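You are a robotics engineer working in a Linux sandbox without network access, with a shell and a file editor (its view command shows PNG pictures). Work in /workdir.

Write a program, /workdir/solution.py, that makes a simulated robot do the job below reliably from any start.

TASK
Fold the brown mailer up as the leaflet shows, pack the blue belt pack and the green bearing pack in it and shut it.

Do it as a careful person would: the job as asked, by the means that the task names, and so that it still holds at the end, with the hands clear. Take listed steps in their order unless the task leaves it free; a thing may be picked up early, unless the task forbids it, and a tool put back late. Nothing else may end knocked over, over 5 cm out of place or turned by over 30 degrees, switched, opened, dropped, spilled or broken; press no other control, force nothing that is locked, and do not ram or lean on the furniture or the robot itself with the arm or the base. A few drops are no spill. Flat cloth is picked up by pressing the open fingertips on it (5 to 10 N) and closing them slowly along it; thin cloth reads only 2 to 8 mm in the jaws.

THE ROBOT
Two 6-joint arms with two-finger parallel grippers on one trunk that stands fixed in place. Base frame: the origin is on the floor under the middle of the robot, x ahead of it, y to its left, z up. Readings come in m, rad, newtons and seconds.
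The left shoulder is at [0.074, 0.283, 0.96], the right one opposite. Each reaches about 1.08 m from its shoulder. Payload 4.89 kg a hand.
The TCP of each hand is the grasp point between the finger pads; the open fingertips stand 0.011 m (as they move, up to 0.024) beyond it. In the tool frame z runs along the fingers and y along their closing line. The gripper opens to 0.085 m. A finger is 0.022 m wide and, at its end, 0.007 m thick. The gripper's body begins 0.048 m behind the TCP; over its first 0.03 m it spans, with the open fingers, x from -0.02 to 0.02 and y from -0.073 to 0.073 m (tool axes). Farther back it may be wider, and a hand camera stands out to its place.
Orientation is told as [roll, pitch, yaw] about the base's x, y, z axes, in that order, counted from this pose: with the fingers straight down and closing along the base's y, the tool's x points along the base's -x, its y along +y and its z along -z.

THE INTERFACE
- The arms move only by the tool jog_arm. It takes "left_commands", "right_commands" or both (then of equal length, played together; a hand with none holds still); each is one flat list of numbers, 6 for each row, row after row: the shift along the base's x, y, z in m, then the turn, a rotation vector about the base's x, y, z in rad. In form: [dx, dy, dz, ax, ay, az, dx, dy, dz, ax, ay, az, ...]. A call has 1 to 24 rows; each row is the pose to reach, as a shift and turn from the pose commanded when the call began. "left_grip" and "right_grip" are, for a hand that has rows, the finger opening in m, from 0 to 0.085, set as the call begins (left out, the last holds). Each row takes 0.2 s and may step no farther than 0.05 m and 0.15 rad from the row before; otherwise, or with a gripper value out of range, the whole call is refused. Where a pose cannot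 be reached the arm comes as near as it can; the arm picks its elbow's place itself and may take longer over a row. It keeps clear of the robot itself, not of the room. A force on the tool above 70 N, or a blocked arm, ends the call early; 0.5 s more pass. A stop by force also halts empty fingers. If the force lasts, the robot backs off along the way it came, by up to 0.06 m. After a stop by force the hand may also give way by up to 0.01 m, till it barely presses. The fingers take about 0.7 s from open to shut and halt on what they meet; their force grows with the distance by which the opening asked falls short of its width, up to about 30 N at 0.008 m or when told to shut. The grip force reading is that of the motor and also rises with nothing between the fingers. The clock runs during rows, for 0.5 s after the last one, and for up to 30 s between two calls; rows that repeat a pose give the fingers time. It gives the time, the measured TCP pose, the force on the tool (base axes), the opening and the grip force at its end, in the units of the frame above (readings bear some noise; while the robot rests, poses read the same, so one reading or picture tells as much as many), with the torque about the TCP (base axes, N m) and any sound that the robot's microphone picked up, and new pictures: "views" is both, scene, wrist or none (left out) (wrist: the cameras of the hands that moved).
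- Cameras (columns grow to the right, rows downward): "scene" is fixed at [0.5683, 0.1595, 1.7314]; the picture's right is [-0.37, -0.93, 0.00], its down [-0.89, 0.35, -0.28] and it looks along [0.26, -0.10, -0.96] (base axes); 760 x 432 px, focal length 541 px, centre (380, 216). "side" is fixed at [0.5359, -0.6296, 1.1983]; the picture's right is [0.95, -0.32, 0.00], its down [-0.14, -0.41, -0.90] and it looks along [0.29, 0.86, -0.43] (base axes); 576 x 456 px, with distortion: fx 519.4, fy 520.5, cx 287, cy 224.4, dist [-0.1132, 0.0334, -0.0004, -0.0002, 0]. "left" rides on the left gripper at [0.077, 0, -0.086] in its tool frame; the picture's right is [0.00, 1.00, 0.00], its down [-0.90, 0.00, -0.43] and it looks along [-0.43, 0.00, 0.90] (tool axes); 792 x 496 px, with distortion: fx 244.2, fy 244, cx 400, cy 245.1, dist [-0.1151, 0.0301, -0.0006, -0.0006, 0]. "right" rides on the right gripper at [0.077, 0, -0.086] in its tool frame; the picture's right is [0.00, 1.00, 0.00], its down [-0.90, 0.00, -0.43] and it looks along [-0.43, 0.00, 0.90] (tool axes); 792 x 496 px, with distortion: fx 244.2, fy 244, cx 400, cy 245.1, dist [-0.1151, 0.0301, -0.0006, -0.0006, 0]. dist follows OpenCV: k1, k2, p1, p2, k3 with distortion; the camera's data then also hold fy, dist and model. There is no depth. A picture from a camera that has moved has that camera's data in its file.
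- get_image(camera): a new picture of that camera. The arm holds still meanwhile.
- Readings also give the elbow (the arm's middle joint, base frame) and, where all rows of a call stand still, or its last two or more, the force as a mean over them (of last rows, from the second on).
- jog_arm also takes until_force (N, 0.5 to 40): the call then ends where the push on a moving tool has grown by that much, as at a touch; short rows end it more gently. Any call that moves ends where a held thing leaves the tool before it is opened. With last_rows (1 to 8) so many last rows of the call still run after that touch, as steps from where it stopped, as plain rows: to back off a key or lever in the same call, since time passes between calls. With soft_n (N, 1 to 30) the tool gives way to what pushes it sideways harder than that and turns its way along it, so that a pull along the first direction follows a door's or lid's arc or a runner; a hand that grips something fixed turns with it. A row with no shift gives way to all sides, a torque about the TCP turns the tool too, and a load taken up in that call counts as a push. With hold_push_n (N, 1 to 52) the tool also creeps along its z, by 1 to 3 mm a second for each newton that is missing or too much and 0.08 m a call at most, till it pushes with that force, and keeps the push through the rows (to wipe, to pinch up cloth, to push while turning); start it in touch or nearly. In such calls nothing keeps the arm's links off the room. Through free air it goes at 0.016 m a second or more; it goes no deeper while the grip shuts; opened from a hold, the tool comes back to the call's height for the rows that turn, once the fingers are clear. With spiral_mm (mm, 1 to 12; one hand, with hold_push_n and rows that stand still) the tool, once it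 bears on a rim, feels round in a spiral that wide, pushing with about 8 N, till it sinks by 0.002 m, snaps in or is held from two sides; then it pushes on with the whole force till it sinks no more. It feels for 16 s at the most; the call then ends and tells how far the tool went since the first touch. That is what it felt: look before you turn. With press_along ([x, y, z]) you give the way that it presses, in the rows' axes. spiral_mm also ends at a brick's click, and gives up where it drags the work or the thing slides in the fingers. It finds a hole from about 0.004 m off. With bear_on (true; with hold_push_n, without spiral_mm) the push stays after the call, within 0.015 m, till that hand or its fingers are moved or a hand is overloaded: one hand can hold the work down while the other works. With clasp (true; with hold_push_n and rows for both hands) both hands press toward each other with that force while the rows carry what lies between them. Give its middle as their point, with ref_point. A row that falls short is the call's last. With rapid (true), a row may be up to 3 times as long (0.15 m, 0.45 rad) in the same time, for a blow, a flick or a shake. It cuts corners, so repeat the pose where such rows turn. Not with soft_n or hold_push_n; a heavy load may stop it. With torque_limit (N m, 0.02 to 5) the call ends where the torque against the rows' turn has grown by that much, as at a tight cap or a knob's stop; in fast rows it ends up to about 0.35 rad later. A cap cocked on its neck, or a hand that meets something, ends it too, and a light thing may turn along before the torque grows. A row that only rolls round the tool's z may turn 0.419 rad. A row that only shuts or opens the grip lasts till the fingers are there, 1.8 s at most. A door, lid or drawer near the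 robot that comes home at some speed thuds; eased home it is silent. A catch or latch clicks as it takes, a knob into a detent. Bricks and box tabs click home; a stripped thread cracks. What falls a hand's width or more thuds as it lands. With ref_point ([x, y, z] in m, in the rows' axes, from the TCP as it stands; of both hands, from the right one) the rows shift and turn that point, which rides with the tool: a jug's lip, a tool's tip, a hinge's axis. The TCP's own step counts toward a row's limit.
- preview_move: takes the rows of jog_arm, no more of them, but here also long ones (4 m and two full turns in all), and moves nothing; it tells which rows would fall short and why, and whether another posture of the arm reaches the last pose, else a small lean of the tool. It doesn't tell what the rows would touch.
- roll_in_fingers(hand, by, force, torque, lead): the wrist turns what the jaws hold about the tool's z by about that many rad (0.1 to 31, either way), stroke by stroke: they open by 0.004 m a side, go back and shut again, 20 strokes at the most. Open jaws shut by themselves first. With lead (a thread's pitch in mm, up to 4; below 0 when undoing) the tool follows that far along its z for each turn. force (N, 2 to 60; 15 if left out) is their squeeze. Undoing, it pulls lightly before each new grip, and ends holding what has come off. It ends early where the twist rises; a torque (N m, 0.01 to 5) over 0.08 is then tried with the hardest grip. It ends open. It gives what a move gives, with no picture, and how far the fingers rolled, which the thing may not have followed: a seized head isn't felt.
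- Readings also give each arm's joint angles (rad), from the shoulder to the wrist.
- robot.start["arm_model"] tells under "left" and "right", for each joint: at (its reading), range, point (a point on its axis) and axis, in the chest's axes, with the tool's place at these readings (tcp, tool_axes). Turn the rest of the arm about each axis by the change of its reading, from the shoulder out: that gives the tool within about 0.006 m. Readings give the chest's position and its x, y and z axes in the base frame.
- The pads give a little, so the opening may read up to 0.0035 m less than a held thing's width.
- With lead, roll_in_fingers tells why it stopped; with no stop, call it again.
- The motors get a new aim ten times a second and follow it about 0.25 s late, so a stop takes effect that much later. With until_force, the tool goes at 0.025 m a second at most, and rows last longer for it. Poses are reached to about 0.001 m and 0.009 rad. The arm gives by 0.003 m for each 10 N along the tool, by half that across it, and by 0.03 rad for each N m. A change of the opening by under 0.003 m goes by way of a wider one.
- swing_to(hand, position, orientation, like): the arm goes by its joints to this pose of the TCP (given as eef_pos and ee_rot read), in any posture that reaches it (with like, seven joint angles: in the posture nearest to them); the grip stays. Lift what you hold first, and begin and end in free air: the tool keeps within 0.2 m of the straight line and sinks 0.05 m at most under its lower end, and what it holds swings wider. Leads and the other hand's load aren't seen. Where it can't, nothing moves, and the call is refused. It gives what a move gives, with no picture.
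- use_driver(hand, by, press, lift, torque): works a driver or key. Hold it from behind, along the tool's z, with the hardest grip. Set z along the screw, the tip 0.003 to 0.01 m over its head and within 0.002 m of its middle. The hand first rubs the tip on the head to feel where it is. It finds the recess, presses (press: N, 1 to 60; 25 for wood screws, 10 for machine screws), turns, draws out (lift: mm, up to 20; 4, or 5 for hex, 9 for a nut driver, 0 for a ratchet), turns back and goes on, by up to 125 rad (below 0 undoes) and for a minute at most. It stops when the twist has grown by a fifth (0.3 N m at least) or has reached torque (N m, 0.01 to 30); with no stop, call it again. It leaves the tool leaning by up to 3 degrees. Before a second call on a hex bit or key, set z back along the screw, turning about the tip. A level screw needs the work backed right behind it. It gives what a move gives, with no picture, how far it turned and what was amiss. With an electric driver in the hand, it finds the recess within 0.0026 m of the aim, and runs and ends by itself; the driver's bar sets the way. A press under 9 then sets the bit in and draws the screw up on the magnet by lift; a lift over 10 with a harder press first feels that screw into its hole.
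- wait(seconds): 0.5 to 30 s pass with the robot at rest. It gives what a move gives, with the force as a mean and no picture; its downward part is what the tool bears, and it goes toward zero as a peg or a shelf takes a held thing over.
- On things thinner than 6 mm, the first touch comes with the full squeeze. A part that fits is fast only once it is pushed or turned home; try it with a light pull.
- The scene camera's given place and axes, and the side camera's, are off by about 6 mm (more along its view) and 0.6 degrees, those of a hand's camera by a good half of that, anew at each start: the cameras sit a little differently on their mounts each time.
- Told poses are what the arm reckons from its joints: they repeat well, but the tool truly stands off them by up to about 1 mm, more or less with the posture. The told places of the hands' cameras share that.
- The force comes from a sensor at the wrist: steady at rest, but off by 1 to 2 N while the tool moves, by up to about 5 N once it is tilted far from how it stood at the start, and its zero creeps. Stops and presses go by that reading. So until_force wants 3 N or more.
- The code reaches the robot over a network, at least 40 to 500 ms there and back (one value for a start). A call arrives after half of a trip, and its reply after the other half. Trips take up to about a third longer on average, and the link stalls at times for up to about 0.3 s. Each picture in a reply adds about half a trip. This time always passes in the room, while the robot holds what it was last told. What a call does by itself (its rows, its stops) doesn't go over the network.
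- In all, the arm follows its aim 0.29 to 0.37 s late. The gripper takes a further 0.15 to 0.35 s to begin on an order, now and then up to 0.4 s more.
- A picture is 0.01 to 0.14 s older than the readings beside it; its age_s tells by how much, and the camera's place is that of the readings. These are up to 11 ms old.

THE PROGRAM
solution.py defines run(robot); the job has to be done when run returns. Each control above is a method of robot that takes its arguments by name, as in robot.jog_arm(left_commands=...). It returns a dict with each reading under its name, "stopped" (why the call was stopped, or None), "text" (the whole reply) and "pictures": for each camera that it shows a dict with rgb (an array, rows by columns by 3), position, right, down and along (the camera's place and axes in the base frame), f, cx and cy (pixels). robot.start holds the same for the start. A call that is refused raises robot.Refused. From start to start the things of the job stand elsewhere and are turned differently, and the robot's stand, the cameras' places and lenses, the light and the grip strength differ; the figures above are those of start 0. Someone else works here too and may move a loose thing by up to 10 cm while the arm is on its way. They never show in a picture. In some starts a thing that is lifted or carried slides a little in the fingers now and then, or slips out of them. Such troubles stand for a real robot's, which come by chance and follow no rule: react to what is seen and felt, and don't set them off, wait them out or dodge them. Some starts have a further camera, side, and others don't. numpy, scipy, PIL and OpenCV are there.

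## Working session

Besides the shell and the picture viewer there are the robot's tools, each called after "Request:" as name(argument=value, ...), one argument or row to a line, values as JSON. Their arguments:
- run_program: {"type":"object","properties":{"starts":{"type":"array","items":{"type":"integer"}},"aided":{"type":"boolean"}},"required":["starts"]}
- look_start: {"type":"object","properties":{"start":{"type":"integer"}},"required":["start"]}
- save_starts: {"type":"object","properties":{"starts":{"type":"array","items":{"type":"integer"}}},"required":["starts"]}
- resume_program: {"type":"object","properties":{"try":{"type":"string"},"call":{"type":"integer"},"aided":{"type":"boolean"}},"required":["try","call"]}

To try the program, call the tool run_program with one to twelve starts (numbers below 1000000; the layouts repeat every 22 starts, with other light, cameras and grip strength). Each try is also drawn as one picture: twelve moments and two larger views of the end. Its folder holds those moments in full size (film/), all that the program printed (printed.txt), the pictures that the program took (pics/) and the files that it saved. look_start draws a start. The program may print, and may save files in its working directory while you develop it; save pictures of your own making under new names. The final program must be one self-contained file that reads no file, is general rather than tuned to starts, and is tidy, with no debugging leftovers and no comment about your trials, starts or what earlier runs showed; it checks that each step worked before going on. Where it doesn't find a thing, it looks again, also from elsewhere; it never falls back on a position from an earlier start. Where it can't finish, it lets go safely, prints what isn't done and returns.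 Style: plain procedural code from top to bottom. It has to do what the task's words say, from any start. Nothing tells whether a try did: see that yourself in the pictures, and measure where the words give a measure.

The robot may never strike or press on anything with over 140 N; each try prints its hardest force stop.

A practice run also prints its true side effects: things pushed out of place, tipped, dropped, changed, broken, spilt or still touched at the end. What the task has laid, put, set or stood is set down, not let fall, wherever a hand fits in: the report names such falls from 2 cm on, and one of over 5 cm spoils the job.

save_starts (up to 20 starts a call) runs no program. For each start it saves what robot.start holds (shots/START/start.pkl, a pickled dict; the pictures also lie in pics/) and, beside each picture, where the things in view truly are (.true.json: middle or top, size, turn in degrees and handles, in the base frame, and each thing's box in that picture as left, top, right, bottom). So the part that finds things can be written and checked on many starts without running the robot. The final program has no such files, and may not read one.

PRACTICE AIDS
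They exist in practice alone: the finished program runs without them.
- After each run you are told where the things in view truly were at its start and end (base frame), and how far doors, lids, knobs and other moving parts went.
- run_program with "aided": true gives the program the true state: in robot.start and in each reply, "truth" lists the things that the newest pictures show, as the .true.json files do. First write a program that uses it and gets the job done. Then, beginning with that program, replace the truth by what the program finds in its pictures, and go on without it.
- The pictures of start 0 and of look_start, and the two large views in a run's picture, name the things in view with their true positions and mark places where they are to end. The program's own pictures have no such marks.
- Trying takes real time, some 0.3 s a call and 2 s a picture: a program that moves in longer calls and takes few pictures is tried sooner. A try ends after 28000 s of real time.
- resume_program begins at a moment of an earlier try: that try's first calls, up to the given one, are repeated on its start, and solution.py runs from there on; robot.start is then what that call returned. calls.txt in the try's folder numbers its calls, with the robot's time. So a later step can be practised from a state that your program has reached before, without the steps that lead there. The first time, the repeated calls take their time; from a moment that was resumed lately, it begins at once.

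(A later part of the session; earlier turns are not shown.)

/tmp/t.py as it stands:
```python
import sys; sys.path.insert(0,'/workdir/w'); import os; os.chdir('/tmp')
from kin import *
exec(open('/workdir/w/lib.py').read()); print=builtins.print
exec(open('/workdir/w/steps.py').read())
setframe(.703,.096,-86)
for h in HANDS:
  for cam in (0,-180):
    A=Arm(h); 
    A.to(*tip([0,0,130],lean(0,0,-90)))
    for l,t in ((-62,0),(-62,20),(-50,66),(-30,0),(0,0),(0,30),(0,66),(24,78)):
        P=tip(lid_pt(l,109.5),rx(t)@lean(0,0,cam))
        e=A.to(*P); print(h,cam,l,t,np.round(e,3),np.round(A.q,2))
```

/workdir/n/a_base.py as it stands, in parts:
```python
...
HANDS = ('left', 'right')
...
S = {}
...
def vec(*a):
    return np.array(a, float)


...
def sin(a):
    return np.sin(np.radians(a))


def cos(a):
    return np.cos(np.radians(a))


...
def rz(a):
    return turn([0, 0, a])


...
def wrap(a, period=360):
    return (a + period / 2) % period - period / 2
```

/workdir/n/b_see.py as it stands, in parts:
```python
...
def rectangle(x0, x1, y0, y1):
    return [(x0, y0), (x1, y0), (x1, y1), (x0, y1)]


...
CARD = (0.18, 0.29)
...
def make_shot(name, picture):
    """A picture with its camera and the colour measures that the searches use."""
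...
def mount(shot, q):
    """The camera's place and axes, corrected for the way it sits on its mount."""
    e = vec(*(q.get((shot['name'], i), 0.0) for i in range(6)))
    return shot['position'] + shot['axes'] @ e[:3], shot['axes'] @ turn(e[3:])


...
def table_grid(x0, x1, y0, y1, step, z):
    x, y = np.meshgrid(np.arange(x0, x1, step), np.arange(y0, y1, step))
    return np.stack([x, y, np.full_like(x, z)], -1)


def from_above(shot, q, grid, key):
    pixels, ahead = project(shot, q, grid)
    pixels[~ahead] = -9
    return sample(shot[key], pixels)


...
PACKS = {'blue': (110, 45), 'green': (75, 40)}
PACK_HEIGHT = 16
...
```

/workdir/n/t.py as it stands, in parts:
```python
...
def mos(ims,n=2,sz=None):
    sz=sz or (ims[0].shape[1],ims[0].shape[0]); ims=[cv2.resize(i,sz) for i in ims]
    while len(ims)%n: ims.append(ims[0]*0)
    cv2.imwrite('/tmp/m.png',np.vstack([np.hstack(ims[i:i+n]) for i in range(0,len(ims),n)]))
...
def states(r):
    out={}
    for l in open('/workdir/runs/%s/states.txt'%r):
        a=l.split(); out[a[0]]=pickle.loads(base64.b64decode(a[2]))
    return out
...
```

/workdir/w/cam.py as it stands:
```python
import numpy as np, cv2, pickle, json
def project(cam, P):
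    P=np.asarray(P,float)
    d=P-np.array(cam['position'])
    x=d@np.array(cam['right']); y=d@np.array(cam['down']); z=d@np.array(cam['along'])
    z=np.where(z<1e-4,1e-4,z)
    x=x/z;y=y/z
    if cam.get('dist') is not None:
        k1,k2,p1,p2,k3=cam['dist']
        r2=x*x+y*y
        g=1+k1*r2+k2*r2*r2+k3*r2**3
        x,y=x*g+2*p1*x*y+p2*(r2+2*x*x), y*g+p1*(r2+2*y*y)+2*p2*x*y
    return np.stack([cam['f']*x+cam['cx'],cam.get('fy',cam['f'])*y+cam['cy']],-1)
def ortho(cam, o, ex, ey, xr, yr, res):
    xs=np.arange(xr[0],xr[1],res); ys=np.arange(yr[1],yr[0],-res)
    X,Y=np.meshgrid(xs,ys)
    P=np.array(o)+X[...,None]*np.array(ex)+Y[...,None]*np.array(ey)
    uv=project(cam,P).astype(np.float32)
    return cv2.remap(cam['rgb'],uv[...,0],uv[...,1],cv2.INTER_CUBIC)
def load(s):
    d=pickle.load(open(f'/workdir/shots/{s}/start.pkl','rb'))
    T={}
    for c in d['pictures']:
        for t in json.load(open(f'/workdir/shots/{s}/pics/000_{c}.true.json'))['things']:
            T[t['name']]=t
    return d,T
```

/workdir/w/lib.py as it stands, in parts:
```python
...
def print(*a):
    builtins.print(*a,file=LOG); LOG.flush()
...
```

```bash
cd /workdir; cat /tmp/bw3.py; cat n/dry.py; grep -n "raise_back_wall" runs/055_start144/log.txt | cut -c1-260; ls runs | tail -30
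```

```text
s=open('/tmp/bw.py').read(); exec(s[:s.index('for ALONG in')])
class Path:
    def __init__(s,a): s.a=a.astype(np.float32)
    def contains_points(s,P): return np.array([cv2.pointPolygonTest(s.a,(float(x),float(y)),False)>=0 for x,y in P])
pts=[]
for dd in np.arange(0,100,2.):
    hw=np.interp(dd,[0,30,37,51,88,100],[7,8,14,32,62,62]); hx=11 if dd<37 else 18
    for yy in np.linspace(-hw,hw,9): pts+=[(hx,yy,-dd),(-hx,yy,-dd)]
pts=np.array(pts); polys=[Path(np.array(PANELS[n][3])) for n in('lid','left wing','flap','back','left back ear')]
def rest(tilt,roll,sw,x=-72,y=175,z=14):
    R=lean(tilt,180-sw,-sw)@rz(-roll); P=vec(x,y,z)+pts@R.T
    a=np.degrees(np.arctan2(P[:,2],P[:,1]+32)); r=np.hypot(P[:,2],P[:,1]+32)-32
    ins=np.any([p.contains_points(np.c_[P[:,0],r]) for p in polys],0); i=np.argmax(a*ins)
    return '%.1f at %s'%(a[i],np.round(P[i]))
for c in [(63,0,0),(53,-28,0),(63,-28,0),(60,-20,0),(63,-20,0),(63,-24,-6),(61,-22,-4),(63,-28,-8),(63,-28,-8,-72,185),(63,-24,-6,-72,165),(66,-24,-6)]: print(c,rest(*c))
for ALONG,TILT,ROLL,SW0 in [(720,63,-24,-6),(720,63,-28,-8),(720,61,-22,-4),(720,63,-24,-4),(735,63,-24,-6)]:
    S.clear(); f=Fake(d); S.update(robot=f,reply=f.start,clicks=0,sag=dict.fromkeys(HANDS,0.0)); S['aim']={h:measured(h) for h in HANDS}
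    STATIONS['walls']=(ALONG,32,0)
    survey(); feel_table(); bring_to_edge(); raise_back_wall()
    v=f.bad['raise_back_wall','l']
    print(ALONG,TILT,ROLL,SW0,' '.join(n+'=%.3f'%x[0] for n,x in zip('far elbow wrist limit low arm beam leaf box'.split(),v)),'\n limit',v[3][1],' leaf',v[7][1],flush=True)
# offline dry run of the new program: kinematics only, perception replaced by truth.  python3 n/dry.py 0,1,2
import sys,os,inspect,traceback; sys.path.insert(0,'/workdir/w'); os.chdir('/tmp')
from kin import Arm,Rot
import cam as C
for f in('a_base','b_see','c_move','d_steps'): exec(compile(open('/workdir/n/%s.py'%f).read(),f,'exec'))
SK={'play','jog_arm','move_box','move','go','both','<lambda>','set_grip','press','bear_down','ease_off','fold','<listcomp>'}
def caps(A):
    x,R,P,Ax=A.fk(A.q); w2=P[4]+Ax[4]*((P[5]-P[4])@Ax[4]); el=P[2]+Ax[1]*((P[1]-P[2])@Ax[1]); z=R[:,2]
    L=[(P[1],el,.06),(el,P[2],.06),(P[2],P[3],.045),(P[3]-.04*unit(P[4]-P[3]),P[4],.045),(P[4]-.05*unit(w2-P[4]),w2,.045),(w2-.05*z,x-.07*z,.042),(x-.09*z+.075*R[:,0],x-.09*z,.025),(x-.06*z-.05*R[:,1],x-.06*z+.05*R[:,1],.02)]
    t=np.linspace(0,1,7)[:,None]
    return np.vstack([a+(b-a)*t for a,b,r in L]),np.repeat([r for a,b,r in L],7)
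def boxd(P,r,lo,hi): return (np.linalg.norm(np.maximum(np.maximum(lo-P,P-hi),0),axis=1)-r).min()
def clear(A,h):
    (P,r),(Q,q)=caps(A[h]),caps(A[OTHER[h]])
    arm=(np.linalg.norm(P[:,None]-Q,axis=2)-r[:,None]-q).min()
    beam=min(boxd(P[14:],r[14:],vec(-.1,-.56,.74),vec(.165,.56,.8)),boxd(P[14:],r[14:],vec(-.03,-.03,0),vec(.03,.03,1.8)),*(boxd(P[21:],r[21:],vec(0,y-.06,.8),vec(.12,y+.06,1.03)) for y in(-.42,.42)),(np.linalg.norm(P[28:,None]-P[:7],axis=2)-r[28:,None]-.06).min())
    c=vec(*LEAF['centre']); L=(P-c)@rz(LEAF['yaw']); sl=np.linspace(-1,1,9)
    leaf=min(boxd(L,r,vec(-.21,.075*t-.01,.142*t-.018),vec(.21,.075,.142*t+.018)) for t in sl)
    box=9
    if 'mailer' in S:
        Rr,tt=place_panels(S['mailer']); M=(np.einsum('nij,nj->ni',Rr[RIM[0][::4]],RIM[1][::4])+tt[RIM[0][::4]])/1000
        box=(np.linalg.norm(P[14:35,None]-M,axis=2)-r[14:35,None]).min()
    return arm,beam,leaf,box
class Fake:
    class Refused(Exception): pass
    def __init__(s,d):
        s.A={h:Arm(h) for h in HANDS}
        for h in HANDS: s.A[h].q=np.array(d[h+'_joint angles'])[[0,1,3,4,5,6]]
        s.c={h:(np.array(d[h+'_eef_pos']),Rot.from_euler('xyz',d[h+'_ee_rot']).as_matrix()@DOWN) for h in HANDS}
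        s.w={h:.085 for h in HANDS}; s.bad={}; s.start=s.rep(); s.t=0; s.n=0; s.tt={}
    def rep(s,stopped=None,text=''):
        r=dict(stopped=stopped,text=text)
        for h in HANDS:
            p,R=s.c[h]; r[h+'_eef_pos']=p; r[h+'_ee_rot']=Rot.from_matrix(R@DOWN.T).as_euler('xyz'); r[h+'_force']=np.zeros(3); r[h+'_grip_width']=s.w[h]
        return r
    def jog_arm(s,**k):
        st=[f.function for f in inspect.stack(0)]; fn=[f for f in st if f not in SK][0]; s.n+=1; stopped=None; t0=s.t
        for h in HANDS:
            if h+'_commands' not in k: continue
            w=k.get(h+'_grip',s.w[h]); assert 0<=w<=.085,(fn,w); s.w[h]=w; p0,Q=s.c[h]; rows=np.reshape(k[h+'_commands'],(-1,6)); assert 1<=len(rows)<=24
            if w==0: s.w[h]={'hold_ears':.005,'wrap_side':.01,'take_lid':.003,'turn_mailer':.003,'pick_up':S.get('gw',0)/1000}.get(fn,0)
            d=np.diff(np.vstack([np.zeros(6),rows]),axis=0)
            if np.linalg.norm(d[:,:3],axis=1).max()>.05 or np.linalg.norm(d[:,3:],axis=1).max()>.15: print('  ROW TOO LONG',fn,np.linalg.norm(d[:,:3],axis=1).max(),np.linalg.norm(d[:,3:],axis=1).max())
            if 'until_force' in k and ('bear_down' in st or fn=='feel_table' or fn=='latch_side'): rows=rows[-1:]*.5; stopped='touch'
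            s.t=t0+.2*len(rows)+.8+(np.linalg.norm(d[:,:3],axis=1).sum()/.025 if 'until_force' in k else 0)
            for row in rows:
                s.c[h]=(p0+row[:3],Rot.from_rotvec(row[3:]).as_matrix()@Q); e,a=s.A[h].to(*s.c[h],n=1); q=s.A[h].q
                if e>.002 and os.environ.get('V'): print('   far',fn,h,np.round(to_mailer(1000*s.c[h][0])),round(e*1000),round(reach_to_spare(h,(1000*s.c[h][0],s.c[h][1]))),np.round(q,2))
                v=[-max(e*1000,a*300),q[2],abs(np.sin(q[4])),np.minimum(q-s.A[h].rng[:,0],s.A[h].rng[:,1]-q)[[0,1,2,3,4,5]].min(),s.A[h].fk(q)[2][3:,2].min()-.74,*clear(s.A,h)]
                b=s.bad.setdefault((fn,h[0]),[(9,)]*9)
                for i,x in enumerate(v):
                    if x<b[i][0]: b[i]=(x,'%s %s q%s'%(s.n,np.round(to_mailer(1000*s.c[h][0])).astype(int) if 'mailer' in S else '',np.round(np.degrees(q)).astype(int)))
        s.tt[fn]=s.tt.get(fn,0)+s.t-t0
        return s.rep(stopped,'click' if fn=='latch_side' else '')
def take(*c): return []
def stands_out(*a): return False

def learn_card(*a): return True
if os.environ.get('X'): exec(os.environ['X'])
def find_blank():
    m=T['brown mailer']; S['mailer']=flat_mailer(m['centre'][0]*1000,m['centre'][1]*1000,m['yaw']); return None
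def calibrate(s,h): return {**S['mailer'],'z':740.},1
def find_edge(s,q): return EDGE
def look(*h,**e):
    S['shots']=[]; S['mailer']={**S['mailer'],**{k.replace('_',' '):v for k,v in e.items()}}; return True
def find_pack(shots,q,name,*a):
    if S.get(name): return S[name]
    t=[v for k,v in T.items() if k.startswith(name+' b')][0]; return 1,1000*vec(*t['centre']),t['yaw']
_pb=push_blue_back
def push_blue_back(): _pb(); S['blue']=(1,to_base((0,27,16)),S['mailer']['yaw'])
_cg=choose_grip
def choose_grip(name):
    g=_cg(name); S['gw']=g['width']; print('  ',name,np.round(pack_place(name)[0][:2]),round(pack_place(name)[1]),g and [v if isinstance(v,str) else round(v) for v in g.values()]); return g
for n in eval('[%s]'%sys.argv[1]):
    d,T=C.load(n); S.clear(); f=Fake(d); n%=22
    EDGE=(0,vec(600,10)) if n in(9,12) else (-90,vec(660 if n in(16,18) else 610,0))
    LEAF=T.get('mailer leaflet') or dict(centre=[1.12,.1,.883],yaw=-90); print('START',n)
    try: run(f)
    except Exception: traceback.print_exc()
    print('  t',round(f.t),'calls',f.n)
    for k,v in f.bad.items():
        o=[n+'=%.2f'%x[0]+(' @'+x[1]+'\n         ' if os.environ.get('W') else '') for n,x,l in zip('far elbow wrist limit low arm beam leaf box'.split(),v,(-1,.25,.25,.1,.06,.02,.03,.02,.02)) if x[0]<l]
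        if o: print('    ',*k,' '.join(o).rstrip())
    if len(sys.argv)>2: print({k:round(v) for k,v in f.tt.items()})
18:#20 34s raise_back_wall R(-0.4 -92.5 33.9) F(0 -1 -2) w59.9/0   >#21 off(-2.3 -0.5 -0.3 t0) front=-0 back=0
19:#22 38s raise_back_wall L(-175.4 174.7 67.4) F(0 -2 -0) w0.0/19   >#23 off(-2.3 -0.5 -0.3 t0) front=-0 back=0
20:#24 40s raise_back_wall R(-0.3 -92.9 -15.3) F(0 -1 -1) w59.9/0   >#25 off(-2.3 -3.1 -0.3 t21) front=-1 back=-0
21:#26 43s raise_back_wall L(-71.5 174.8 14.4) F(-0 -2 -0) w0.0/20   >#27 off(2.5 -7.9 -3.2 t20) front=-1 back=-1
22:#28 46s raise_back_wall R(-0.3 -93.2 18.9) F(0 -1 -2) w59.9/0   >#29 off(5.1 -13.8 -5.0 t17) front=-1 back=-1
23:#30 48s raise_back_wall R(-10.5 -0.2 29.1) F(0 -1 -1) w59.9/0   >#31 off(5.9 -16.0 -5.4 t16) front=-1 back=-1
24:#32 50s bear/raise_back_wall R(-9.9 -0.5 16.7) F(1 -2 -1) w59.9/0 TOUCH
25:#33 52s pres/raise_back_wall R(-9.8 0.5 10.9) F(-2 2 27) w62.2/4 
26:#34 57s raise_back_wall L(-72.4 -11.9 99.4) F(-0 -0 1) w0.0/19   >#35 off(6.1 -16.4 -5.9 t0) front=-1 back=121 lid=7 lw=16
27:#36 60s raise_back_wall L(-72.0 -29.5 86.6) F(-3 18 22) w0.0/19   >#37 off(6.9 -18.5 -4.6 t0) front=-1 back=137 lid=-8 lbe=-5 lw=37 rbe=-5
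28:#38 66s raise_back_wall L(-200.0 -0.2 135.6) F(-0 0 -1) w0.0/19   >#39 off(7.1 -18.4 -4.4 t0) front=-1 back=73 lw=17
29:#40 68s ease/raise_back_wall R(-10.8 -1.4 13.0) F(-0 -1 -2) w64.0/0 
30:#41 71s raise_back_wall R(150.0 -143.7 109.4) F(-0 -1 -2) w64.0/0   >#42 off(7.2 -18.8 -4.3 t0) front=-1 lw=17
052_start121
052_start122
052_start123
053_start124
053_start125
053_start126
053_start127
053_start128
053_start129
053_start130
053_start131
053_start132
053_start133
053_start134
053_start135
054_start136
054_start137
054_start138
054_start139
054_start140
054_start141
054_start142
054_start143
054_start144
054_start145
054_start146
054_start147
055_start137
055_start141
055_start144
```

```bash
cd /workdir; time python3 n/tp.py; grep -n "PACK\|GRIP" runs/055_start137/log.txt | head -30; grep -n "PACK\|GRIP" runs/055_start141/log.txt | head -60
```

```text
Still running in the background as job /tmp/bash_jobs.1000/f7919011dcb7 (pid 15139).
```

```bash
cd /workdir; cat /tmp/bash_jobs.1000/f7919011dcb7/stdout | head -30; kill -- -$(cat /tmp/bash_jobs.1000/f7919011dcb7/pid); sleep 1; ps aux --sort=-%cpu | head -5; cat /tmp/bw.py; grep -n "PACK\|GRIP" runs/055_start137/log.txt | head -20; grep -n "PACK\|GRIP" runs/055_start141/log.txt | head -50
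```

```text
4:   PACK blue 5 0.29 (-271 167) -11 true (-272 170 6) -12
5:   PACK green 5 0.36 (175 243) 4 true (176 244 6) 5
146:   GRIP ['left', 0, 0, 'stow', 0, 8, 45, 67, np.float64(-31.572881697927414)]
148:   PACK blue 1 0.31 (-224 300) -32 true (-224 299 8) -33
150:   PACK blue 1 0.31 (-224 300) -32 true (-224 299 8) -33
159:   PACK blue 2 0.36 (2 1) 1 true (1 -1 11) -1
165:   PACK blue 2 0.41 (0 28) 1 true (0 27 11) 0
166:   GRIP ['right', 0, 0, 'shift', 23.5, 3.5, 40, 62, np.float64(-16.57714800863357)]
168:   PACK green 1 0.34 (221 210) -17 true (220 209 8) -16
170:   PACK green 1 0.36 (230 230) -17 true (220 209 8) -16
174:   GRIP ['right', 0, 15, 'shift', 0, 3.5, 40, 62, np.float64(-16.57714800863357)]
176:   PACK green 1 0.34 (221 210) -14 true (220 209 8) -16
178:   PACK green 1 0.36 (228 230) -17 true (220 209 8) -16
182:   GRIP ['right', 0, 15, 'shift', 0, 3.5, 40, 62, np.float64(-16.57714800863357)]
184:   PACK green 1 0.34 (221 210) -14 true (220 209 8) -16
186:   PACK green 1 0.36 (230 230) -17 true (220 209 8) -16
190:   GRIP ['right', 0, 15, 'shift', 0, 3.5, 40, 62, np.float64(-16.57714800863357)]
192:   PACK green 1 0.35 (221 210) -14 true (220 209 8) -16
194:   PACK green 1 0.36 (230 230) -17 true (220 209 8) -16
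198:   GRIP ['right', 0, 15, 'shift', 0, 3.5, 40, 62, np.float64(-16.57714800863357)]
200:   PACK green 1 0.35 (221 210) -14 true (219 209 8) -16
202:   PACK green 1 0.36 (230 230) -17 true (219 209 8) -16
206:   GRIP ['right', 0, 15, 'shift', 0, 3.5, 40, 62, np.float64(-16.57714800863357)]
208:   PACK green 1 0.34 (221 210) -14 true (219 209 8) -16
210:   PACK green 1 0.35 (230 230) -17 true (219 209 8) -16
214:   GRIP ['right', 0, 15, 'shift', 0, 3.5, 40, 62, np.float64(-16.57714800863357)]
216:   PACK green 1 0.34 (221 210) -17 true (219 210 8) -16
218:   PACK green 1 0.35 (226 232) -17 true (219 210 8) -16
222:   GRIP ['right', 0, 15, 'shift', 0, 3.5, 40, 62, np.float64(-16.57714800863357)]
224:   PACK green 1 0.33 (221 210) -14 true (219 210 8) -16
USER       PID %CPU %MEM    VSZ   RSS TTY      STAT START   TIME COMMAND
root        53  0.8  0.0      0     0 ?        S    Dec23   8:34 [kswapd0]
root         1  0.3  0.3  68204 14788 ?        S<Ll Dec23   3:36 /process_api --firecracker-init --addr 0.0.0.0:2024 --max-ws-buffer-size 32768 --block-local-connections --log-vsock-port 5002 --control-vsock-port 5001 --listen-vsock-port 2024 --tcp-readiness-only --auth-required
root     14748  0.1  0.0      0     0 ?        I    00:05   0:04 [kworker/0:0-cgroup_pidlist_destroy]
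import sys,os
sys.argv=['x','']
src=open('/workdir/n/dry.py').read(); exec(src[:src.index("for n in eval(")])
body=open('/workdir/n/d_steps.py').read(); body=body[body.index('def raise_back_wall'):body.index('def base_holder')]
body=body.replace("tilt, roll = (53, -28) if sideways() else (63, 0)","tilt, roll = TILT, ROLL").replace("lean(tilt, 180 - swing, -swing)","lean(tilt, 180 - swing - SW0*(1-swing/20), -swing - SW0*(1-swing/20))")
exec(body)
d,T=C.load(12); EDGE=(0,vec(600,10)); LEAF=T['mailer leaflet']
for ALONG in (720,745):
  for TILT,ROLL,SW0 in [(53,-28,0),(63,0,0),(63,-28,0),(63,-45,0),(63,-15,0),(58,-28,0),(63,0,-20),(63,-28,-20),(63,0,20),(63,-28,20),(63,20,0),(63,0,-35),(63,-28,-35)]:
    S.clear(); f=Fake(d); S.update(robot=f,reply=f.start,clicks=0,sag=dict.fromkeys(HANDS,0.0)); S['aim']={h:measured(h) for h in HANDS}
    STATIONS['walls']=(ALONG,32,0)
    survey(); feel_table(); bring_to_edge(); raise_back_wall()
    v=f.bad['raise_back_wall','l']
    print(ALONG,TILT,ROLL,SW0,' '.join(n+'=%.3f'%x[0] for n,x in zip('far elbow wrist limit low arm beam leaf box'.split(),v)),'|',v[6][1] if v[6][0]<.03 else '',v[2][1] if v[2][0]<.25 else '',flush=True)
4:   PACK blue 5 0.29 (-271 167) -11 true (-272 170 6) -12
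5:   PACK green 5 0.36 (175 243) 4 true (176 244 6) 5
146:   GRIP ['left', 0, 0, 'stow', 0, 8, 45, 67, np.float64(-31.572881697927414)]
148:   PACK blue 1 0.31 (-224 300) -32 true (-224 299 8) -33
150:   PACK blue 1 0.31 (-224 300) -32 true (-224 299 8) -33
159:   PACK blue 2 0.36 (2 1) 1 true (1 -1 11) -1
165:   PACK blue 2 0.41 (0 28) 1 true (0 27 11) 0
166:   GRIP ['right', 0, 0, 'shift', 23.5, 3.5, 40, 62, np.float64(-16.57714800863357)]
168:   PACK green 1 0.34 (221 210) -17 true (220 209 8) -16
170:   PACK green 1 0.36 (230 230) -17 true (220 209 8) -16
174:   GRIP ['right', 0, 15, 'shift', 0, 3.5, 40, 62, np.float64(-16.57714800863357)]
176:   PACK green 1 0.34 (221 210) -14 true (220 209 8) -16
178:   PACK green 1 0.36 (228 230) -17 true (220 209 8) -16
182:   GRIP ['right', 0, 15, 'shift', 0, 3.5, 40, 62, np.float64(-16.57714800863357)]
184:   PACK green 1 0.34 (221 210) -14 true (220 209 8) -16
186:   PACK green 1 0.36 (230 230) -17 true (220 209 8) -16
190:   GRIP ['right', 0, 15, 'shift', 0, 3.5, 40, 62, np.float64(-16.57714800863357)]
192:   PACK green 1 0.35 (221 210) -14 true (220 209 8) -16
194:   PACK green 1 0.36 (230 230) -17 true (220 209 8) -16
198:   GRIP ['right', 0, 15, 'shift', 0, 3.5, 40, 62, np.float64(-16.57714800863357)]
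4:   PACK blue 5 0.32 (-221 280) 44 true (-221 280 8) 44
5:   PACK green 5 0.37 (347 101) -13 true (352 101 8) -14
185:   GRIP ['right', 0, 0, 'stow', 0, 8, 45, 67, np.float64(-14.795343285264494)]
188:   PACK blue 1 0.33 (-165 -334) -15 true (-165 -330 8) -15
190:   PACK blue 1 0.35 (-165 -334) -15 true (-165 -330 8) -15
199:   PACK blue 2 0.40 (-2 -1) 0 true (-1 -1 11) -1
205:   PACK blue 2 0.40 (-0 27) 0 true (-1 27 11) 0
206:   GRIP ['left', 90, 25, 'shift', 0, 3.5, 75, 85, np.float64(-71.85641141872088)]
208:   PACK green 1 0.33 (-303 254) -75 true (-305 254 8) -73
210:   PACK green 1 0.19 (-313 292) 6 true (-305 254 8) -73
213:   GRIP ['left', 0, 15, 'shift', 23.5, 3.5, 40, 62, np.float64(6.143588581279118)]
215:   PACK green 1 0.36 (-303 254) -75 true (-305 254 8) -73
217:   GRIP ['left', 90, 25, 'shift', 0, 3.5, 75, 85, np.float64(-74.85641141872088)]
219:   PACK green 1 0.33 (-303 254) -72 true (-305 254 8) -73
221:   PACK green 1 0.28 (-305 254) -72 true (-305 254 8) -73
230:   PACK green 2 0.38 (-34 405) -66 true (-200 264 8) -73
231:   GRIP ['left', 0, 33, 'shift', 0, 3.5, 40, 62, np.float64(-65.83751968700392)]
233:   PACK green 1 0.18 (-206 299) 12 true (-200 264 8) -73
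235:   GRIP ['left', -90, 0, 'stow', 0, 3.5, 75, 85, np.float64(12.162480312996081)]
237:   PACK green 1 0.38 (-200 263) -72 true (-200 264 8) -73
239:   GRIP ['left', -90, 0, 'stow', 0, 3.5, 75, 85, np.float64(-71.83751968700392)]
241:   PACK green 1 0.40 (-200 265) -72 true (-200 264 8) -73
243:   PACK green 1 0.40 (-200 263) -75 true (-200 264 8) -73
253:   PACK green 2 0.48 (-0 -21) 3 true (-0 -21 11) 1bash: kill: (-15139) - No such process
```

```bash
cd /workdir; head -30 /tmp/bash_jobs.1000/f7919011dcb7/stdout; cat /tmp/bash_jobs.1000/f7919011dcb7/stderr; free -m
```

```text
4:   PACK blue 5 0.29 (-271 167) -11 true (-272 170 6) -12
5:   PACK green 5 0.36 (175 243) 4 true (176 244 6) 5
146:   GRIP ['left', 0, 0, 'stow', 0, 8, 45, 67, np.float64(-31.572881697927414)]
148:   PACK blue 1 0.31 (-224 300) -32 true (-224 299 8) -33
150:   PACK blue 1 0.31 (-224 300) -32 true (-224 299 8) -33
159:   PACK blue 2 0.36 (2 1) 1 true (1 -1 11) -1
165:   PACK blue 2 0.41 (0 28) 1 true (0 27 11) 0
166:   GRIP ['right', 0, 0, 'shift', 23.5, 3.5, 40, 62, np.float64(-16.57714800863357)]
168:   PACK green 1 0.34 (221 210) -17 true (220 209 8) -16
170:   PACK green 1 0.36 (230 230) -17 true (220 209 8) -16
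174:   GRIP ['right', 0, 15, 'shift', 0, 3.5, 40, 62, np.float64(-16.57714800863357)]
176:   PACK green 1 0.34 (221 210) -14 true (220 209 8) -16
178:   PACK green 1 0.36 (228 230) -17 true (220 209 8) -16
182:   GRIP ['right', 0, 15, 'shift', 0, 3.5, 40, 62, np.float64(-16.57714800863357)]
184:   PACK green 1 0.34 (221 210) -14 true (220 209 8) -16
186:   PACK green 1 0.36 (230 230) -17 true (220 209 8) -16
190:   GRIP ['right', 0, 15, 'shift', 0, 3.5, 40, 62, np.float64(-16.57714800863357)]
192:   PACK green 1 0.35 (221 210) -14 true (220 209 8) -16
194:   PACK green 1 0.36 (230 230) -17 true (220 209 8) -16
198:   GRIP ['right', 0, 15, 'shift', 0, 3.5, 40, 62, np.float64(-16.57714800863357)]
200:   PACK green 1 0.35 (221 210) -14 true (219 209 8) -16
202:   PACK green 1 0.36 (230 230) -17 true (219 209 8) -16
206:   GRIP ['right', 0, 15, 'shift', 0, 3.5, 40, 62, np.float64(-16.57714800863357)]
208:   PACK green 1 0.34 (221 210) -14 true (219 209 8) -16
210:   PACK green 1 0.35 (230 230) -17 true (219 209 8) -16
214:   GRIP ['right', 0, 15, 'shift', 0, 3.5, 40, 62, np.float64(-16.57714800863357)]
216:   PACK green 1 0.34 (221 210) -17 true (219 210 8) -16
218:   PACK green 1 0.35 (226 232) -17 true (219 210 8) -16
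222:   GRIP ['right', 0, 15, 'shift', 0, 3.5, 40, 62, np.float64(-16.57714800863357)]
224:   PACK green 1 0.33 (221 210) -14 true (219 210 8) -16
bash: line 317: 15141 Killed                     python3 n/tp.py

real	9m50.651s
user	0m54.037s
sys	3m59.732s
               total        used        free      shared  buff/cache   available
Mem:            3984         277        3782          13          98        3707
Swap:              0           0           0
```

```bash
cd /workdir; cat > n/mkds.py <<'E'
exec(open('/workdir/n/t.py').read())
import os
out=[]
for r in sorted(glob.glob('/workdir/runs/04[1-9]_*')+glob.glob('/workdir/runs/05[05]_*')):
    if not os.path.exists(r+'/data.pkl') or not os.path.exists(r+'/states.txt'): continue
    D=pickle.load(open(r+'/data.pkl','rb'))
    s=pickle.loads(base64.b64decode(open(r+'/states.txt').read().split('\n')[-2].split()[2]))
    card={k:s[k] for k in s if isinstance(k,tuple)}
    for d in D:
        if d['where'] in('spot_from_above','seek_pack','pick_up') and d['truth'] and d['est']:
            T={name:(1000*vec(*t['centre']),t['yaw'],t['tilt']) for t in d['truth'] for name in PACKS if t['name'].startswith(name+' b')}
            out.append(dict(r=r.split('/')[-1],n=d['n'],c=d['c'],cam=d['cam'],est=d['est'],where=d['where'],T=T,card=card))
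pickle.dump(out,open('/workdir/n/ds.pkl','wb')); print(len(out))
import collections; print(collections.Counter((o['where'],o['c']=='scene') for o in out))
E
timeout 200 python3 n/mkds.py
cat > n/tp.py <<'E'
exec(open('/workdir/n/t.py').read())
DS=pickle.load(open('/workdir/n/ds.pkl','rb'))
def shot(o):
    S.update(o['card']); return make_shot(o['c'],{**o['cam'],'rgb':cv2.imread('/workdir/runs/%s/d%03d_%s.png'%(o['r'],o['n'],o['c']))[...,::-1]})
def get(r,n): return [o for o in DS if o['r']==r and o['n']==n][0]
E
cat > /tmp/v.py <<'E'
exec(open('/workdir/n/tp.py').read())
ims=[]
for r,n,name in [('055_start137',182,'green'),('055_start137',190,'green'),('055_start141',228,'green'),('055_start141',248,'green'),('055_start141',250,'green'),('055_start141',205,'blue')]:
    o=min([o for o in DS if o['r']==r and name in o['T']],key=lambda o:abs(o['n']-n)); sh=shot(o); p=o['T'][name][0]; q=o['est']; print(o['n'],o['where'],sh['position']-p,o['T'][name][1])
    g=table_grid(p[0]-130,p[0]+130,p[1]-130,p[1]+130,1.,q['z']+17)
    rgb=np.nan_to_num(from_above(sh,q,g,'rgb'))[...,::-1]
    red,yellow=(from_above(sh,q,g,k) for k in('red','yellow')); r0,y0=S['card',sh['name']]
    red,yellow=red-r0+CARD[0],yellow-y0+CARD[1]; t=-(red+yellow) if name=='blue' else 2*np.minimum(-red,yellow)
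    a=np.clip(rgb,0,255).astype(np.uint8); L,W=PACKS[name]
    cv2.polylines(a,[np.round(np.array(rectangle(-L/2,L/2,-W/2,W/2))@rz(o['T'][name][1])[:2,:2].T+130).astype(np.int32)],True,(0,0,255))
    ims.append(np.vstack([a,np.dstack([np.clip(np.nan_to_num(t)*255,0,255).astype(np.uint8)]*3)]))
mos(ims,6)
E
timeout 100 python3 /tmp/v.py
```

```text
577
Counter({('seek_pack', False): 306, ('spot_from_above', False): 258, ('pick_up', False): 12, ('seek_pack', True): 1})
181 spot_from_above [-25.3 -97.3 215.5] -104.0
190 spot_from_above [ -20.1 -110.6  113.8] -104.0
228 spot_from_above [  31.8 -123.6   88.6] -163.0
248 seek_pack [-344.2 -398.   238. ] -163.0
250 spot_from_above [ -28.8 -241.2  142.9] -163.0
205 spot_from_above [-26.1 -73.7 141.2] -105.0
```

View /tmp/m.png

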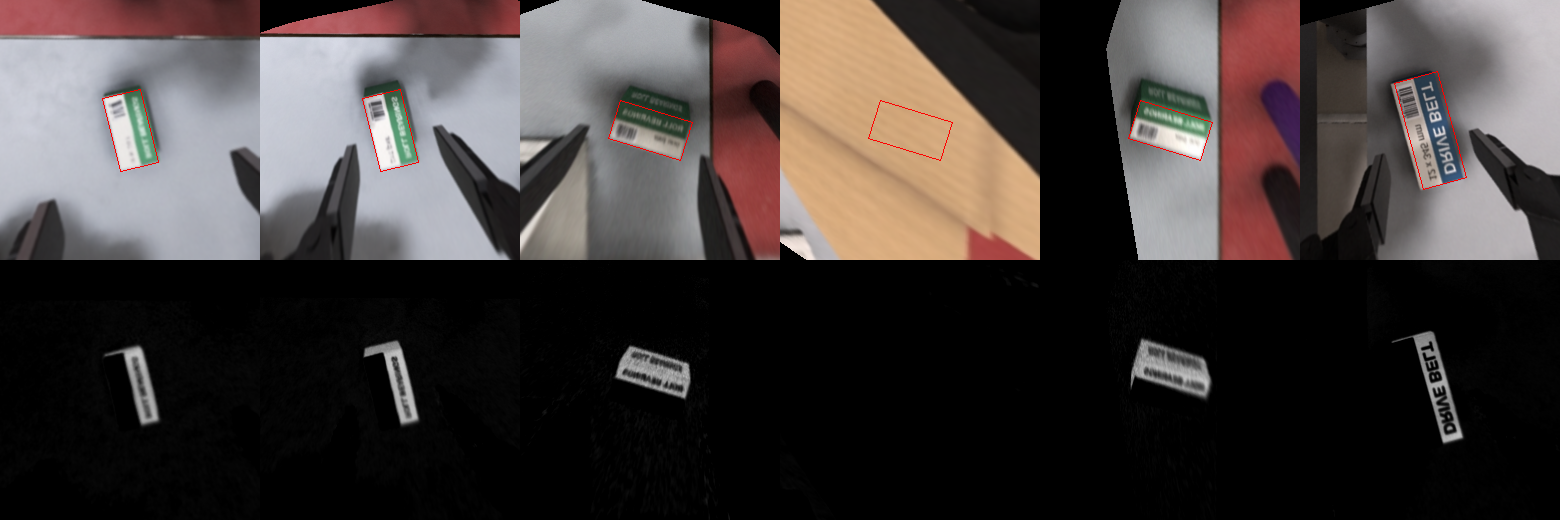

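```bash
cd /workdir; cp -r n bak/n_ctx13a; cat > /tmp/new_pack.py <<'E'
def pack_colours(shot, q, name, grid):
    """For each point of a grid: how much it has a pack's colour, lettering apart, and how pale it is."""
    red, yellow, bright = (from_above(shot, q, grid, k) for k in ('red', 'yellow', 'bright'))
    red0, yellow0 = S.get(('card', shot['name']), CARD)
    red, yellow = np.nan_to_num(red - red0 + CARD[0]), np.nan_to_num(yellow - yellow0 + CARD[1])
    tint = -(red + yellow) if name == 'blue' else 2 * np.minimum(-red, yellow)
    letter = np.ones((2 * round(3.1 / (grid[0, 1, 0] - grid[0, 0, 0])) + 1,) * 2)
    tint = cv2.morphologyEx(np.clip((tint - 0.15) / 0.4, 0, 1).astype(np.float32), cv2.MORPH_CLOSE, letter)
    return tint, (np.log(np.fmax(bright, 0.3)) - np.abs(red) - np.abs(yellow)).astype(np.float32)


def pack_pattern(name, yaw, slant, step):
    """Masks of a pack whose foot is seen shifted by slant: its coloured band and sides, its white half, its margin."""
    length, width = PACKS[name]
    n = int((np.hypot(length, width) / 2 + np.linalg.norm(slant) + 16) / step)
    x, y = np.meshgrid(*[np.arange(-n, n + 1, dtype=np.float32) * step] * 2)
    u, v = x * cos(yaw) + y * sin(yaw), y * cos(yaw) - x * sin(yaw)
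    beyond = lambda du, dv, top: np.maximum(abs(u - du) - length / 2, np.maximum(dv - width / 2 - v, v - dv - top))
    whole = np.min([beyond(*(t * slant @ rz(yaw)[:2, :2]), width / 2) for t in np.linspace(0, 1, 6)], 0)
    within = lambda distance: np.clip(0.5 - distance / step, 0, 1).astype(np.float32)
    white = within(beyond(0, 0, 1.5))
    return within(whole) - white, white, within(whole - 14) - within(whole)


def match_pack(shot, q, name, near, span, step, yaws):
    """Best match of a pack's top within span of a point: score, place, yaw."""
    to_camera = mount(shot, q)[0] - near
    slant = to_camera[:2] * PACK_HEIGHT / (max(to_camera[2], 0.3 * np.linalg.norm(to_camera)) + PACK_HEIGHT)
    patterns = {yaw: pack_pattern(name, yaw, slant, step) for yaw in yaws}
    n = len(patterns[yaws[0]][0]) // 2
    reach = step * (n + span // step)
    grid = table_grid(-reach, reach + 1, -reach, reach + 1, step, 0.0) + near
    tint, pale = pack_colours(shot, q, name, grid)
    under = lambda image, mask: cv2.matchTemplate(image, mask, cv2.TM_CCORR)
    best = (0.0, near, yaws[0])
    for yaw, (coloured, white, margin) in patterns.items():
        overlap = under(tint, coloured) / (coloured.sum() + under(tint, white + margin))
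        lighter = under(pale, white / white.sum() - margin / margin.sum())
        _, score, _, (i, j) = cv2.minMaxLoc(overlap * (1 + 0.4 * np.clip(lighter, -0.5, 0.4)))
        if score > best[0]:
            best = (score, grid[j + n, i + n], yaw)
    return best


def spot_pack(shot, q, name, middle, span):
    """Best match of a pack in one shot, among the patches of its colour."""
    grid = table_grid(-span, span, -span, span, 4.0, q['z'] + PACK_HEIGHT + 1) + middle * [1, 1, 0]
    tint = pack_colours(shot, q, name, grid)[0]
    patch = cv2.GaussianBlur(tint, (0, 0), 4) - cv2.GaussianBlur(tint, (0, 0), 10)
    peaks = (patch == cv2.dilate(patch, np.ones((15, 15)))) & (patch > 0.07)
    rough = [match_pack(shot, q, name, near, 45, 3.0, range(0, 360, 12))
             for near in grid[peaks][np.argsort(-patch[peaks])[:6]]]
    if not rough:
        return 0.0, None, None
    _, near, yaw = max(rough, key=lambda f: f[0])
    fine = [match_pack(shot, q, name, near, 27, 1.5, yaw + end + np.arange(-8, 9, 2)) for end in (0, 180)]
    return max(fine, key=lambda f: f[0])


def find_pack(shots, q, name, middle, span):
    """Place and yaw of a pack that lies within span of a point, by the shots that agree best; or None."""
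    found = [spot_pack(shot, q, name, middle, span) + (shot['name'] in HANDS,) for shot in shots]
    found = [f for f in found if f[0] > 0.45]
    if not found:
        return None
    groups = [[g for g in found if np.linalg.norm(g[1] - f[1]) < 30] for f in found]
    group = max(groups, key=lambda g: sum(f[0] ** 4 for f in g))
    return max(group, key=lambda f: f[0] + 0.3 * f[3])[:3]
E
cat > /tmp/tp2.py <<'E'
exec(open('/workdir/n/tp.py').read()); exec(open('/tmp/new_pack.py').read()); cv2.setNumThreads(1)
E=[]; t0=time.time()
for o in DS[int(sys.argv[1])::2]:
    if o['where']!='spot_from_above': continue
    c=1000*vec(*o['cam']['position'])
    cand=[(np.linalg.norm((p-c)[:2]),name) for name,(p,yaw,tilt) in o['T'].items() if tilt<3]
    if not cand or min(cand)[0]>200: continue
    name=min(cand)[1]; p,yaw,_=o['T'][name]; sh=shot(o)
    f=spot_pack(sh,o['est'],name,p+vec(7,-5,0),130)
    if f[1] is None: print('none',o['r'],o['n'],name); continue
    e=rz(-yaw)@(f[1]-p); E.append((e[0],e[1],wrap(f[2]-yaw,180),f[0]))
    if np.hypot(*e[:2])>3 or abs(E[-1][2])>3 or f[0]<.7: print('  ',o['r'],o['n'],name,np.round(E[-1],2),np.round(c-p))
E=np.array(E); print(len(E),'rms',np.sqrt((E**2).mean(0)),'min score',E[:,3].min(),'t',(time.time()-t0)/len(E))
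E
timeout 280 python3 /tmp/tp2.py 0 > /tmp/o0 & timeout 280 python3 /tmp/tp2.py 1 >/tmp/o1; wait; cat /tmp/o0 /tmp/o1
```

```text
   042_start16 153 blue [ 1.1  -1.43  0.    0.5 ] [ -65. -111.  214.]
   042_start16 162 blue [-3.5  -0.18  1.    0.48] [ -77. -116.  211.]
   042_start18 151 blue [ 0.8  -1.36  0.    0.68] [-80.  20. 214.]
   042_start18 189 green [-3.63  0.26  0.    0.83] [-21.  75. 207.]
   042_start2 150 blue [ 5.03 -1.71  0.    0.81] [-69.  36. 214.]
   042_start2 173 green [-4.7   0.41 -1.    0.93] [-117.   59.  189.]
   042_start21 164 blue [ 3.53 -1.44 -1.    0.8 ] [  3.  76. 214.]
   042_start4 150 blue [-0.59 -0.4  -1.    0.7 ] [-30. -85. 215.]
   042_start4 155 blue [-5.69 -0.42  1.    0.82] [-77. -19. 137.]
   042_start5 154 blue [3.09 0.69 1.   0.89] [-40. -66. 136.]
   042_start6 158 blue [ 5.83  0.   -1.    0.73] [-69.  38. 135.]
   042_start6 181 green [-4.74  1.66 -1.    0.9 ] [-49. 102. 115.]
   042_start7 153 blue [ 8.51  0.11 -1.    0.74] [-55.  51. 135.]
   042_start7 176 green [ 3.39 -2.18 -1.    0.88] [  1.  77. 129.]
   042_start8 152 blue [-5.8   0.61  1.    0.76] [ 32.  72. 136.]
   042_start8 175 green [-0.3  -5.38 -1.    0.78] [-121.  -53.   89.]
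   042_start8 190 green [-1.24 -3.84 -1.    0.79] [-73. -34. 129.]
   043_start0 173 green [0.14 2.   0.   0.61] [ -4.  73. 129.]
   043_start0 188 blue [ 0.52  0.99 -1.    0.41] [-134.   -9.  159.]
   043_start0 202 green [1.52 0.97 1.   0.69] [-78.  -7. 159.]
   043_start1 146 blue [ 0.87 -1.11  1.    0.69] [-11.  78. 140.]
   043_start14 146 blue [-3.16 -0.09  0.    0.79] [-75.  27. 140.]
   043_start15 173 green [2.88 0.97 0.   0.88] [ -63. -118.   95.]
   043_start16 154 blue [ 1.6  -1.39  0.    0.58] [-93.   4.  78.]
   043_start2 170 green [-4.7   0.41  1.    0.94] [-118.   58.  190.]
   043_start20 147 blue [ 0.16 -1.11 -1.    0.69] [-50. -61. 218.]
   043_start6 145 blue [ 3.35  0.14 -1.    0.64] [-72.  39. 218.]
   047_start23 169 green [-1.77 -3.06  0.    0.81] [-29.  76. 208.]
   047_start25 146 blue [ 0.5  -0.03  1.    0.64] [ -6.  77. 218.]
   047_start26 149 blue [0.67 0.9  0.   0.66] [-78. -15. 219.]
   047_start26 171 green [ 3.2  -0.02  1.    0.74] [-54.  56. 207.]
   047_start27 147 blue [0.43 0.26 1.   0.53] [-45. -64. 192.]
   047_start27 176 green [-4.85 -1.21  0.    0.94] [ -13. -133.  189.]
   047_start29 146 blue [0.8  1.36 1.   0.66] [-60.  52. 219.]
   047_start35 152 blue [-4.05 -0.78  1.    0.5 ] [ 29.  69. 218.]
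   047_start39 145 blue [ 6.   -0.5   0.    0.79] [-80.  -2. 218.]
   047_start39 168 green [ 0.41 -4.28  1.    0.99] [-57.  46. 208.]
   047_start41 146 blue [-0.96  0.28  0.    0.67] [-24.  77. 219.]
   050_start34 173 blue [-1.65  0.72  0.    0.67] [-73.  11. 219.]
   050_start34 195 green [ 0.19 -3.53  1.    0.75] [-14.  74. 207.]
   050_start34 200 green [ 2.32 -2.21 -1.    0.7 ] [ -3.  75. 129.]
   055_start137 183 green [-3.76  0.61  0.    0.88] [ -23. -100.  138.]
   055_start137 190 green [-5.7   0.12  0.    0.85] [ -20. -111.  114.]
   055_start137 197 green [-5.7   0.12  0.    0.86] [ -20. -110.  115.]
   055_start137 204 green [-5.7   0.12  0.    0.85] [ -19. -111.  114.]
   055_start137 211 green [-4.73  0.37  0.    0.85] [ -18. -111.  115.]
   055_start137 218 green [-4.73  0.37  0.    0.86] [ -17. -110.  115.]
   055_start137 225 green [-5.7   0.12  0.    0.85] [ -24. -109.  116.]
   055_start137 246 green [-3.27  0.73  0.    0.85] [ -21. -110.  114.]
   055_start141 205 blue [-1.16 -3.42 -1.    0.84] [-26. -74. 141.]
   055_start141 256 green [0.62 0.33 1.   0.69] [-27.  72. 206.]
127 rms [2.55 1.32 0.89 0.82] min score 0.41304075717926025 t 0.16297252722612515
   042_start16 155 blue [-0.39 -1.53  0.    0.62] [ -40. -118.  138.]
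   042_start16 164 blue [-1.92 -1.6   1.    0.64] [ -41. -118.  135.]
   042_start18 153 blue [-5.28 -1.63  0.    0.65] [-76.  18. 136.]
   042_start18 176 green [-9.08 -1.33 -1.    0.91] [-150.  -57.   80.]
   042_start18 191 green [-2.99  0.56  0.    0.81] [-21.  72. 129.]
   042_start19 163 blue [-5.56  0.55  0.    0.85] [-22.  74. 136.]
   042_start2 152 blue [ 6.15 -1.65  0.    0.85] [-67.  36. 136.]
   042_start21 153 blue [ 3.03 -1.82  0.    0.87] [-77.  19. 135.]
   042_start21 166 blue [ 5.53 -1.9  -1.    0.81] [  0.  78. 136.]
   042_start5 152 blue [3.09 0.69 1.   0.86] [-40. -65. 164.]
   042_start6 150 blue [ 2.23  0.09 -1.    0.68] [-72.  38. 214.]
   042_start6 156 blue [-0.69  0.17 -1.    0.63] [-69.  38. 213.]
   042_start6 179 green [-3.17  1.48  1.    0.92] [-63. 116. 190.]
   042_start7 151 blue [4.66 0.74 1.   0.67] [-62.  49. 213.]
   042_start7 174 green [ 2.34 -3.13 -1.    0.94] [ -1.  78. 207.]
   042_start8 150 blue [-4.23  0.79 -1.    0.7 ] [ 29.  69. 214.]
   042_start8 173 green [ 0.12 -4.47  1.    0.82] [-145.  -73.  160.]
   042_start8 188 green [ 0.54 -3.56 -1.    0.8 ] [-74. -33. 208.]
   043_start0 145 blue [ 4.03 -0.2   0.    0.86] [-11.  74. 219.]
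   043_start0 171 green [-0.36  2.03  0.    0.69] [ -6.  75. 208.]
   043_start0 186 blue [ 0.52  0.99 -1.    0.32] [-137.   -6.  207.]
   043_start1 144 blue [ 0.37 -1.05  1.    0.59] [-12.  78. 218.]
   043_start16 152 blue [ 0.03 -0.5   0.    0.57] [-138.    9.  143.]
   043_start16 190 green [-3.87 -0.53  0.    0.84] [-109.  -68.   90.]
   043_start16 204 green [-3.88 -0.46 -1.    0.81] [-68. -39. 129.]
   043_start2 146 blue [ 6.15 -1.65  0.    0.84] [-68.  36. 140.]
   043_start20 149 blue [-3.97 -2.17  1.    0.74] [-45. -60. 140.]
   043_start21 152 blue [ 4.49 -1.46  0.    0.88] [-77.  19. 141.]
   043_start6 147 blue [ 3.59 -0.29 -1.    0.74] [-68.  39. 140.]
   047_start23 149 blue [ 5.46 -0.67  1.    0.84] [ -8.  78. 142.]
   047_start23 171 green [-0.85 -3.43  0.    0.78] [-27.  76. 131.]
   047_start25 148 blue [7.04 0.63 1.   0.77] [ -2.  77. 140.]
   047_start26 146 blue [1.56 0.23 0.   0.52] [-27. -88. 218.]
   047_start26 151 blue [2.14 0.64 0.   0.69] [-78. -15. 141.]
   047_start27 149 blue [3.77 0.52 1.   0.58] [-38. -65. 140.]
   047_start27 171 green [-4.37 -1.09  0.    0.95] [-25. -95. 136.]
   047_start27 178 green [-5.82 -1.45  0.    0.92] [ -28. -104.  114.]
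   047_start29 148 blue [7.91 1.57 1.   0.72] [-56.  52. 141.]
   047_start29 156 blue [ 6.34  0.93 -1.    0.75] [-49.  58. 140.]
   047_start30 169 green [-3.65 -5.47 -1.    0.74] [-130.  -52.   71.]
   047_start30 183 green [-2.14 -3.41 -1.    0.8 ] [-73. -29. 129.]
   047_start35 154 blue [-3.59 -0.57 -1.    0.56] [ 33.  71. 141.]
   047_start39 147 blue [ 6.5  -0.5   0.    0.78] [-76.  -1. 141.]
   047_start39 170 green [ 0.41 -4.28 -1.    0.94] [-53.  49. 129.]
   047_start40 146 blue [-3.74  0.74  0.    0.78] [-74.  14. 141.]
   047_start40 168 green [-6.32  0.28  1.    0.85] [-141.  -56.   60.]
   047_start41 170 green [ 5.54 -0.72  0.    0.89] [-118.  -76.   79.]
   050_start34 198 green [ 1.69 -3.66 -1.    0.73] [ -3.  75. 207.]
   050_start9 181 blue [-0.26  0.97 -1.    0.7 ] [-17. -76. 218.]
   055_start137 195 green [-4.24  0.49  0.    0.84] [ -10. -134.  190.]
   055_start137 230 green [-4.24  0.49  0.    0.83] [  -6. -132.  190.]
   055_start137 237 green [-4.24  0.49  0.    0.84] [  -9. -134.  190.]
   055_start141 203 blue [-3.35 -2.97 -1.    0.72] [-22. -74. 219.]
   055_start141 237 green [-0.07 -3.64 -1.    0.85] [  38. -122.   88.]
   055_start144 183 blue [-7.39 -1.3   0.    0.83] [-75.  12. 140.]
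128 rms [2.93 1.5  1.15 0.82] min score 0.3173866271972656 t 0.18065408244729042
```

```bash
cd /workdir; cat > /tmp/v.py <<'E'
exec(open('/workdir/n/tp.py').read()); exec(open('/tmp/new_pack.py').read())
ims=[]
for r,n,name in [('042_start7',153,'blue'),('047_start29',148,'blue'),('043_start0',186,'blue'),('042_start16',162,'blue'),('042_start18',176,'green'),('055_start137',190,'green'),('047_start39',170,'green'),('047_start35',152,'blue')]:
    o=get(r,n); sh=shot(o); p=o['T'][name][0]; q=o['est']
    g=table_grid(p[0]-96,p[0]+96,p[1]-96,p[1]+96,1.,q['z']+17)
    rgb=np.nan_to_num(from_above(sh,q,g,'rgb'))[...,::-1]
    red,yellow=(from_above(sh,q,g,k) for k in('red','yellow')); r0,y0=S['card',sh['name']]
    red,yellow=red-r0+CARD[0],yellow-y0+CARD[1]; t=-(red+yellow) if name=='blue' else 2*np.minimum(-red,yellow)
    print(r,n,'peak %.2f'%np.nanpercentile(t,98),'med %.2f'%np.nanmedian(t),p[2]-q['z'])
    L,W=PACKS[name]; col=[]
    for a in(rgb,np.dstack([np.nan_to_num(t)*255]*3),np.dstack([pack_colours(sh,q,name,g)[0]*255]*3)):
        a=np.clip(a,0,255).astype(np.uint8).copy()
        cv2.polylines(a,[np.round(np.array(rectangle(-L/2,L/2,-W/2,W/2))@rz(o['T'][name][1])[:2,:2].T+96).astype(np.int32)],True,(0,0,255)); col.append(a)
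    ims.append(np.vstack(col))
mos(ims,8)
E
timeout 100 python3 /tmp/v.py
```

```text
042_start7 153 peak 0.53 med 0.00 8.781247765153125
047_start29 148 peak 0.53 med 0.00 8.311332965064707
043_start0 186 peak 0.34 med -0.44 10.878431689729723
042_start16 162 peak 0.47 med -0.02 8.041172275201006
042_start18 176 peak 0.64 med 0.00 7.962007062207135
055_start137 190 peak 0.63 med 0.01 8.277976402720356
047_start39 170 peak 0.65 med -0.02 8.12140542860186
047_start35 152 peak 0.41 med -0.00 7.834629947996177
```

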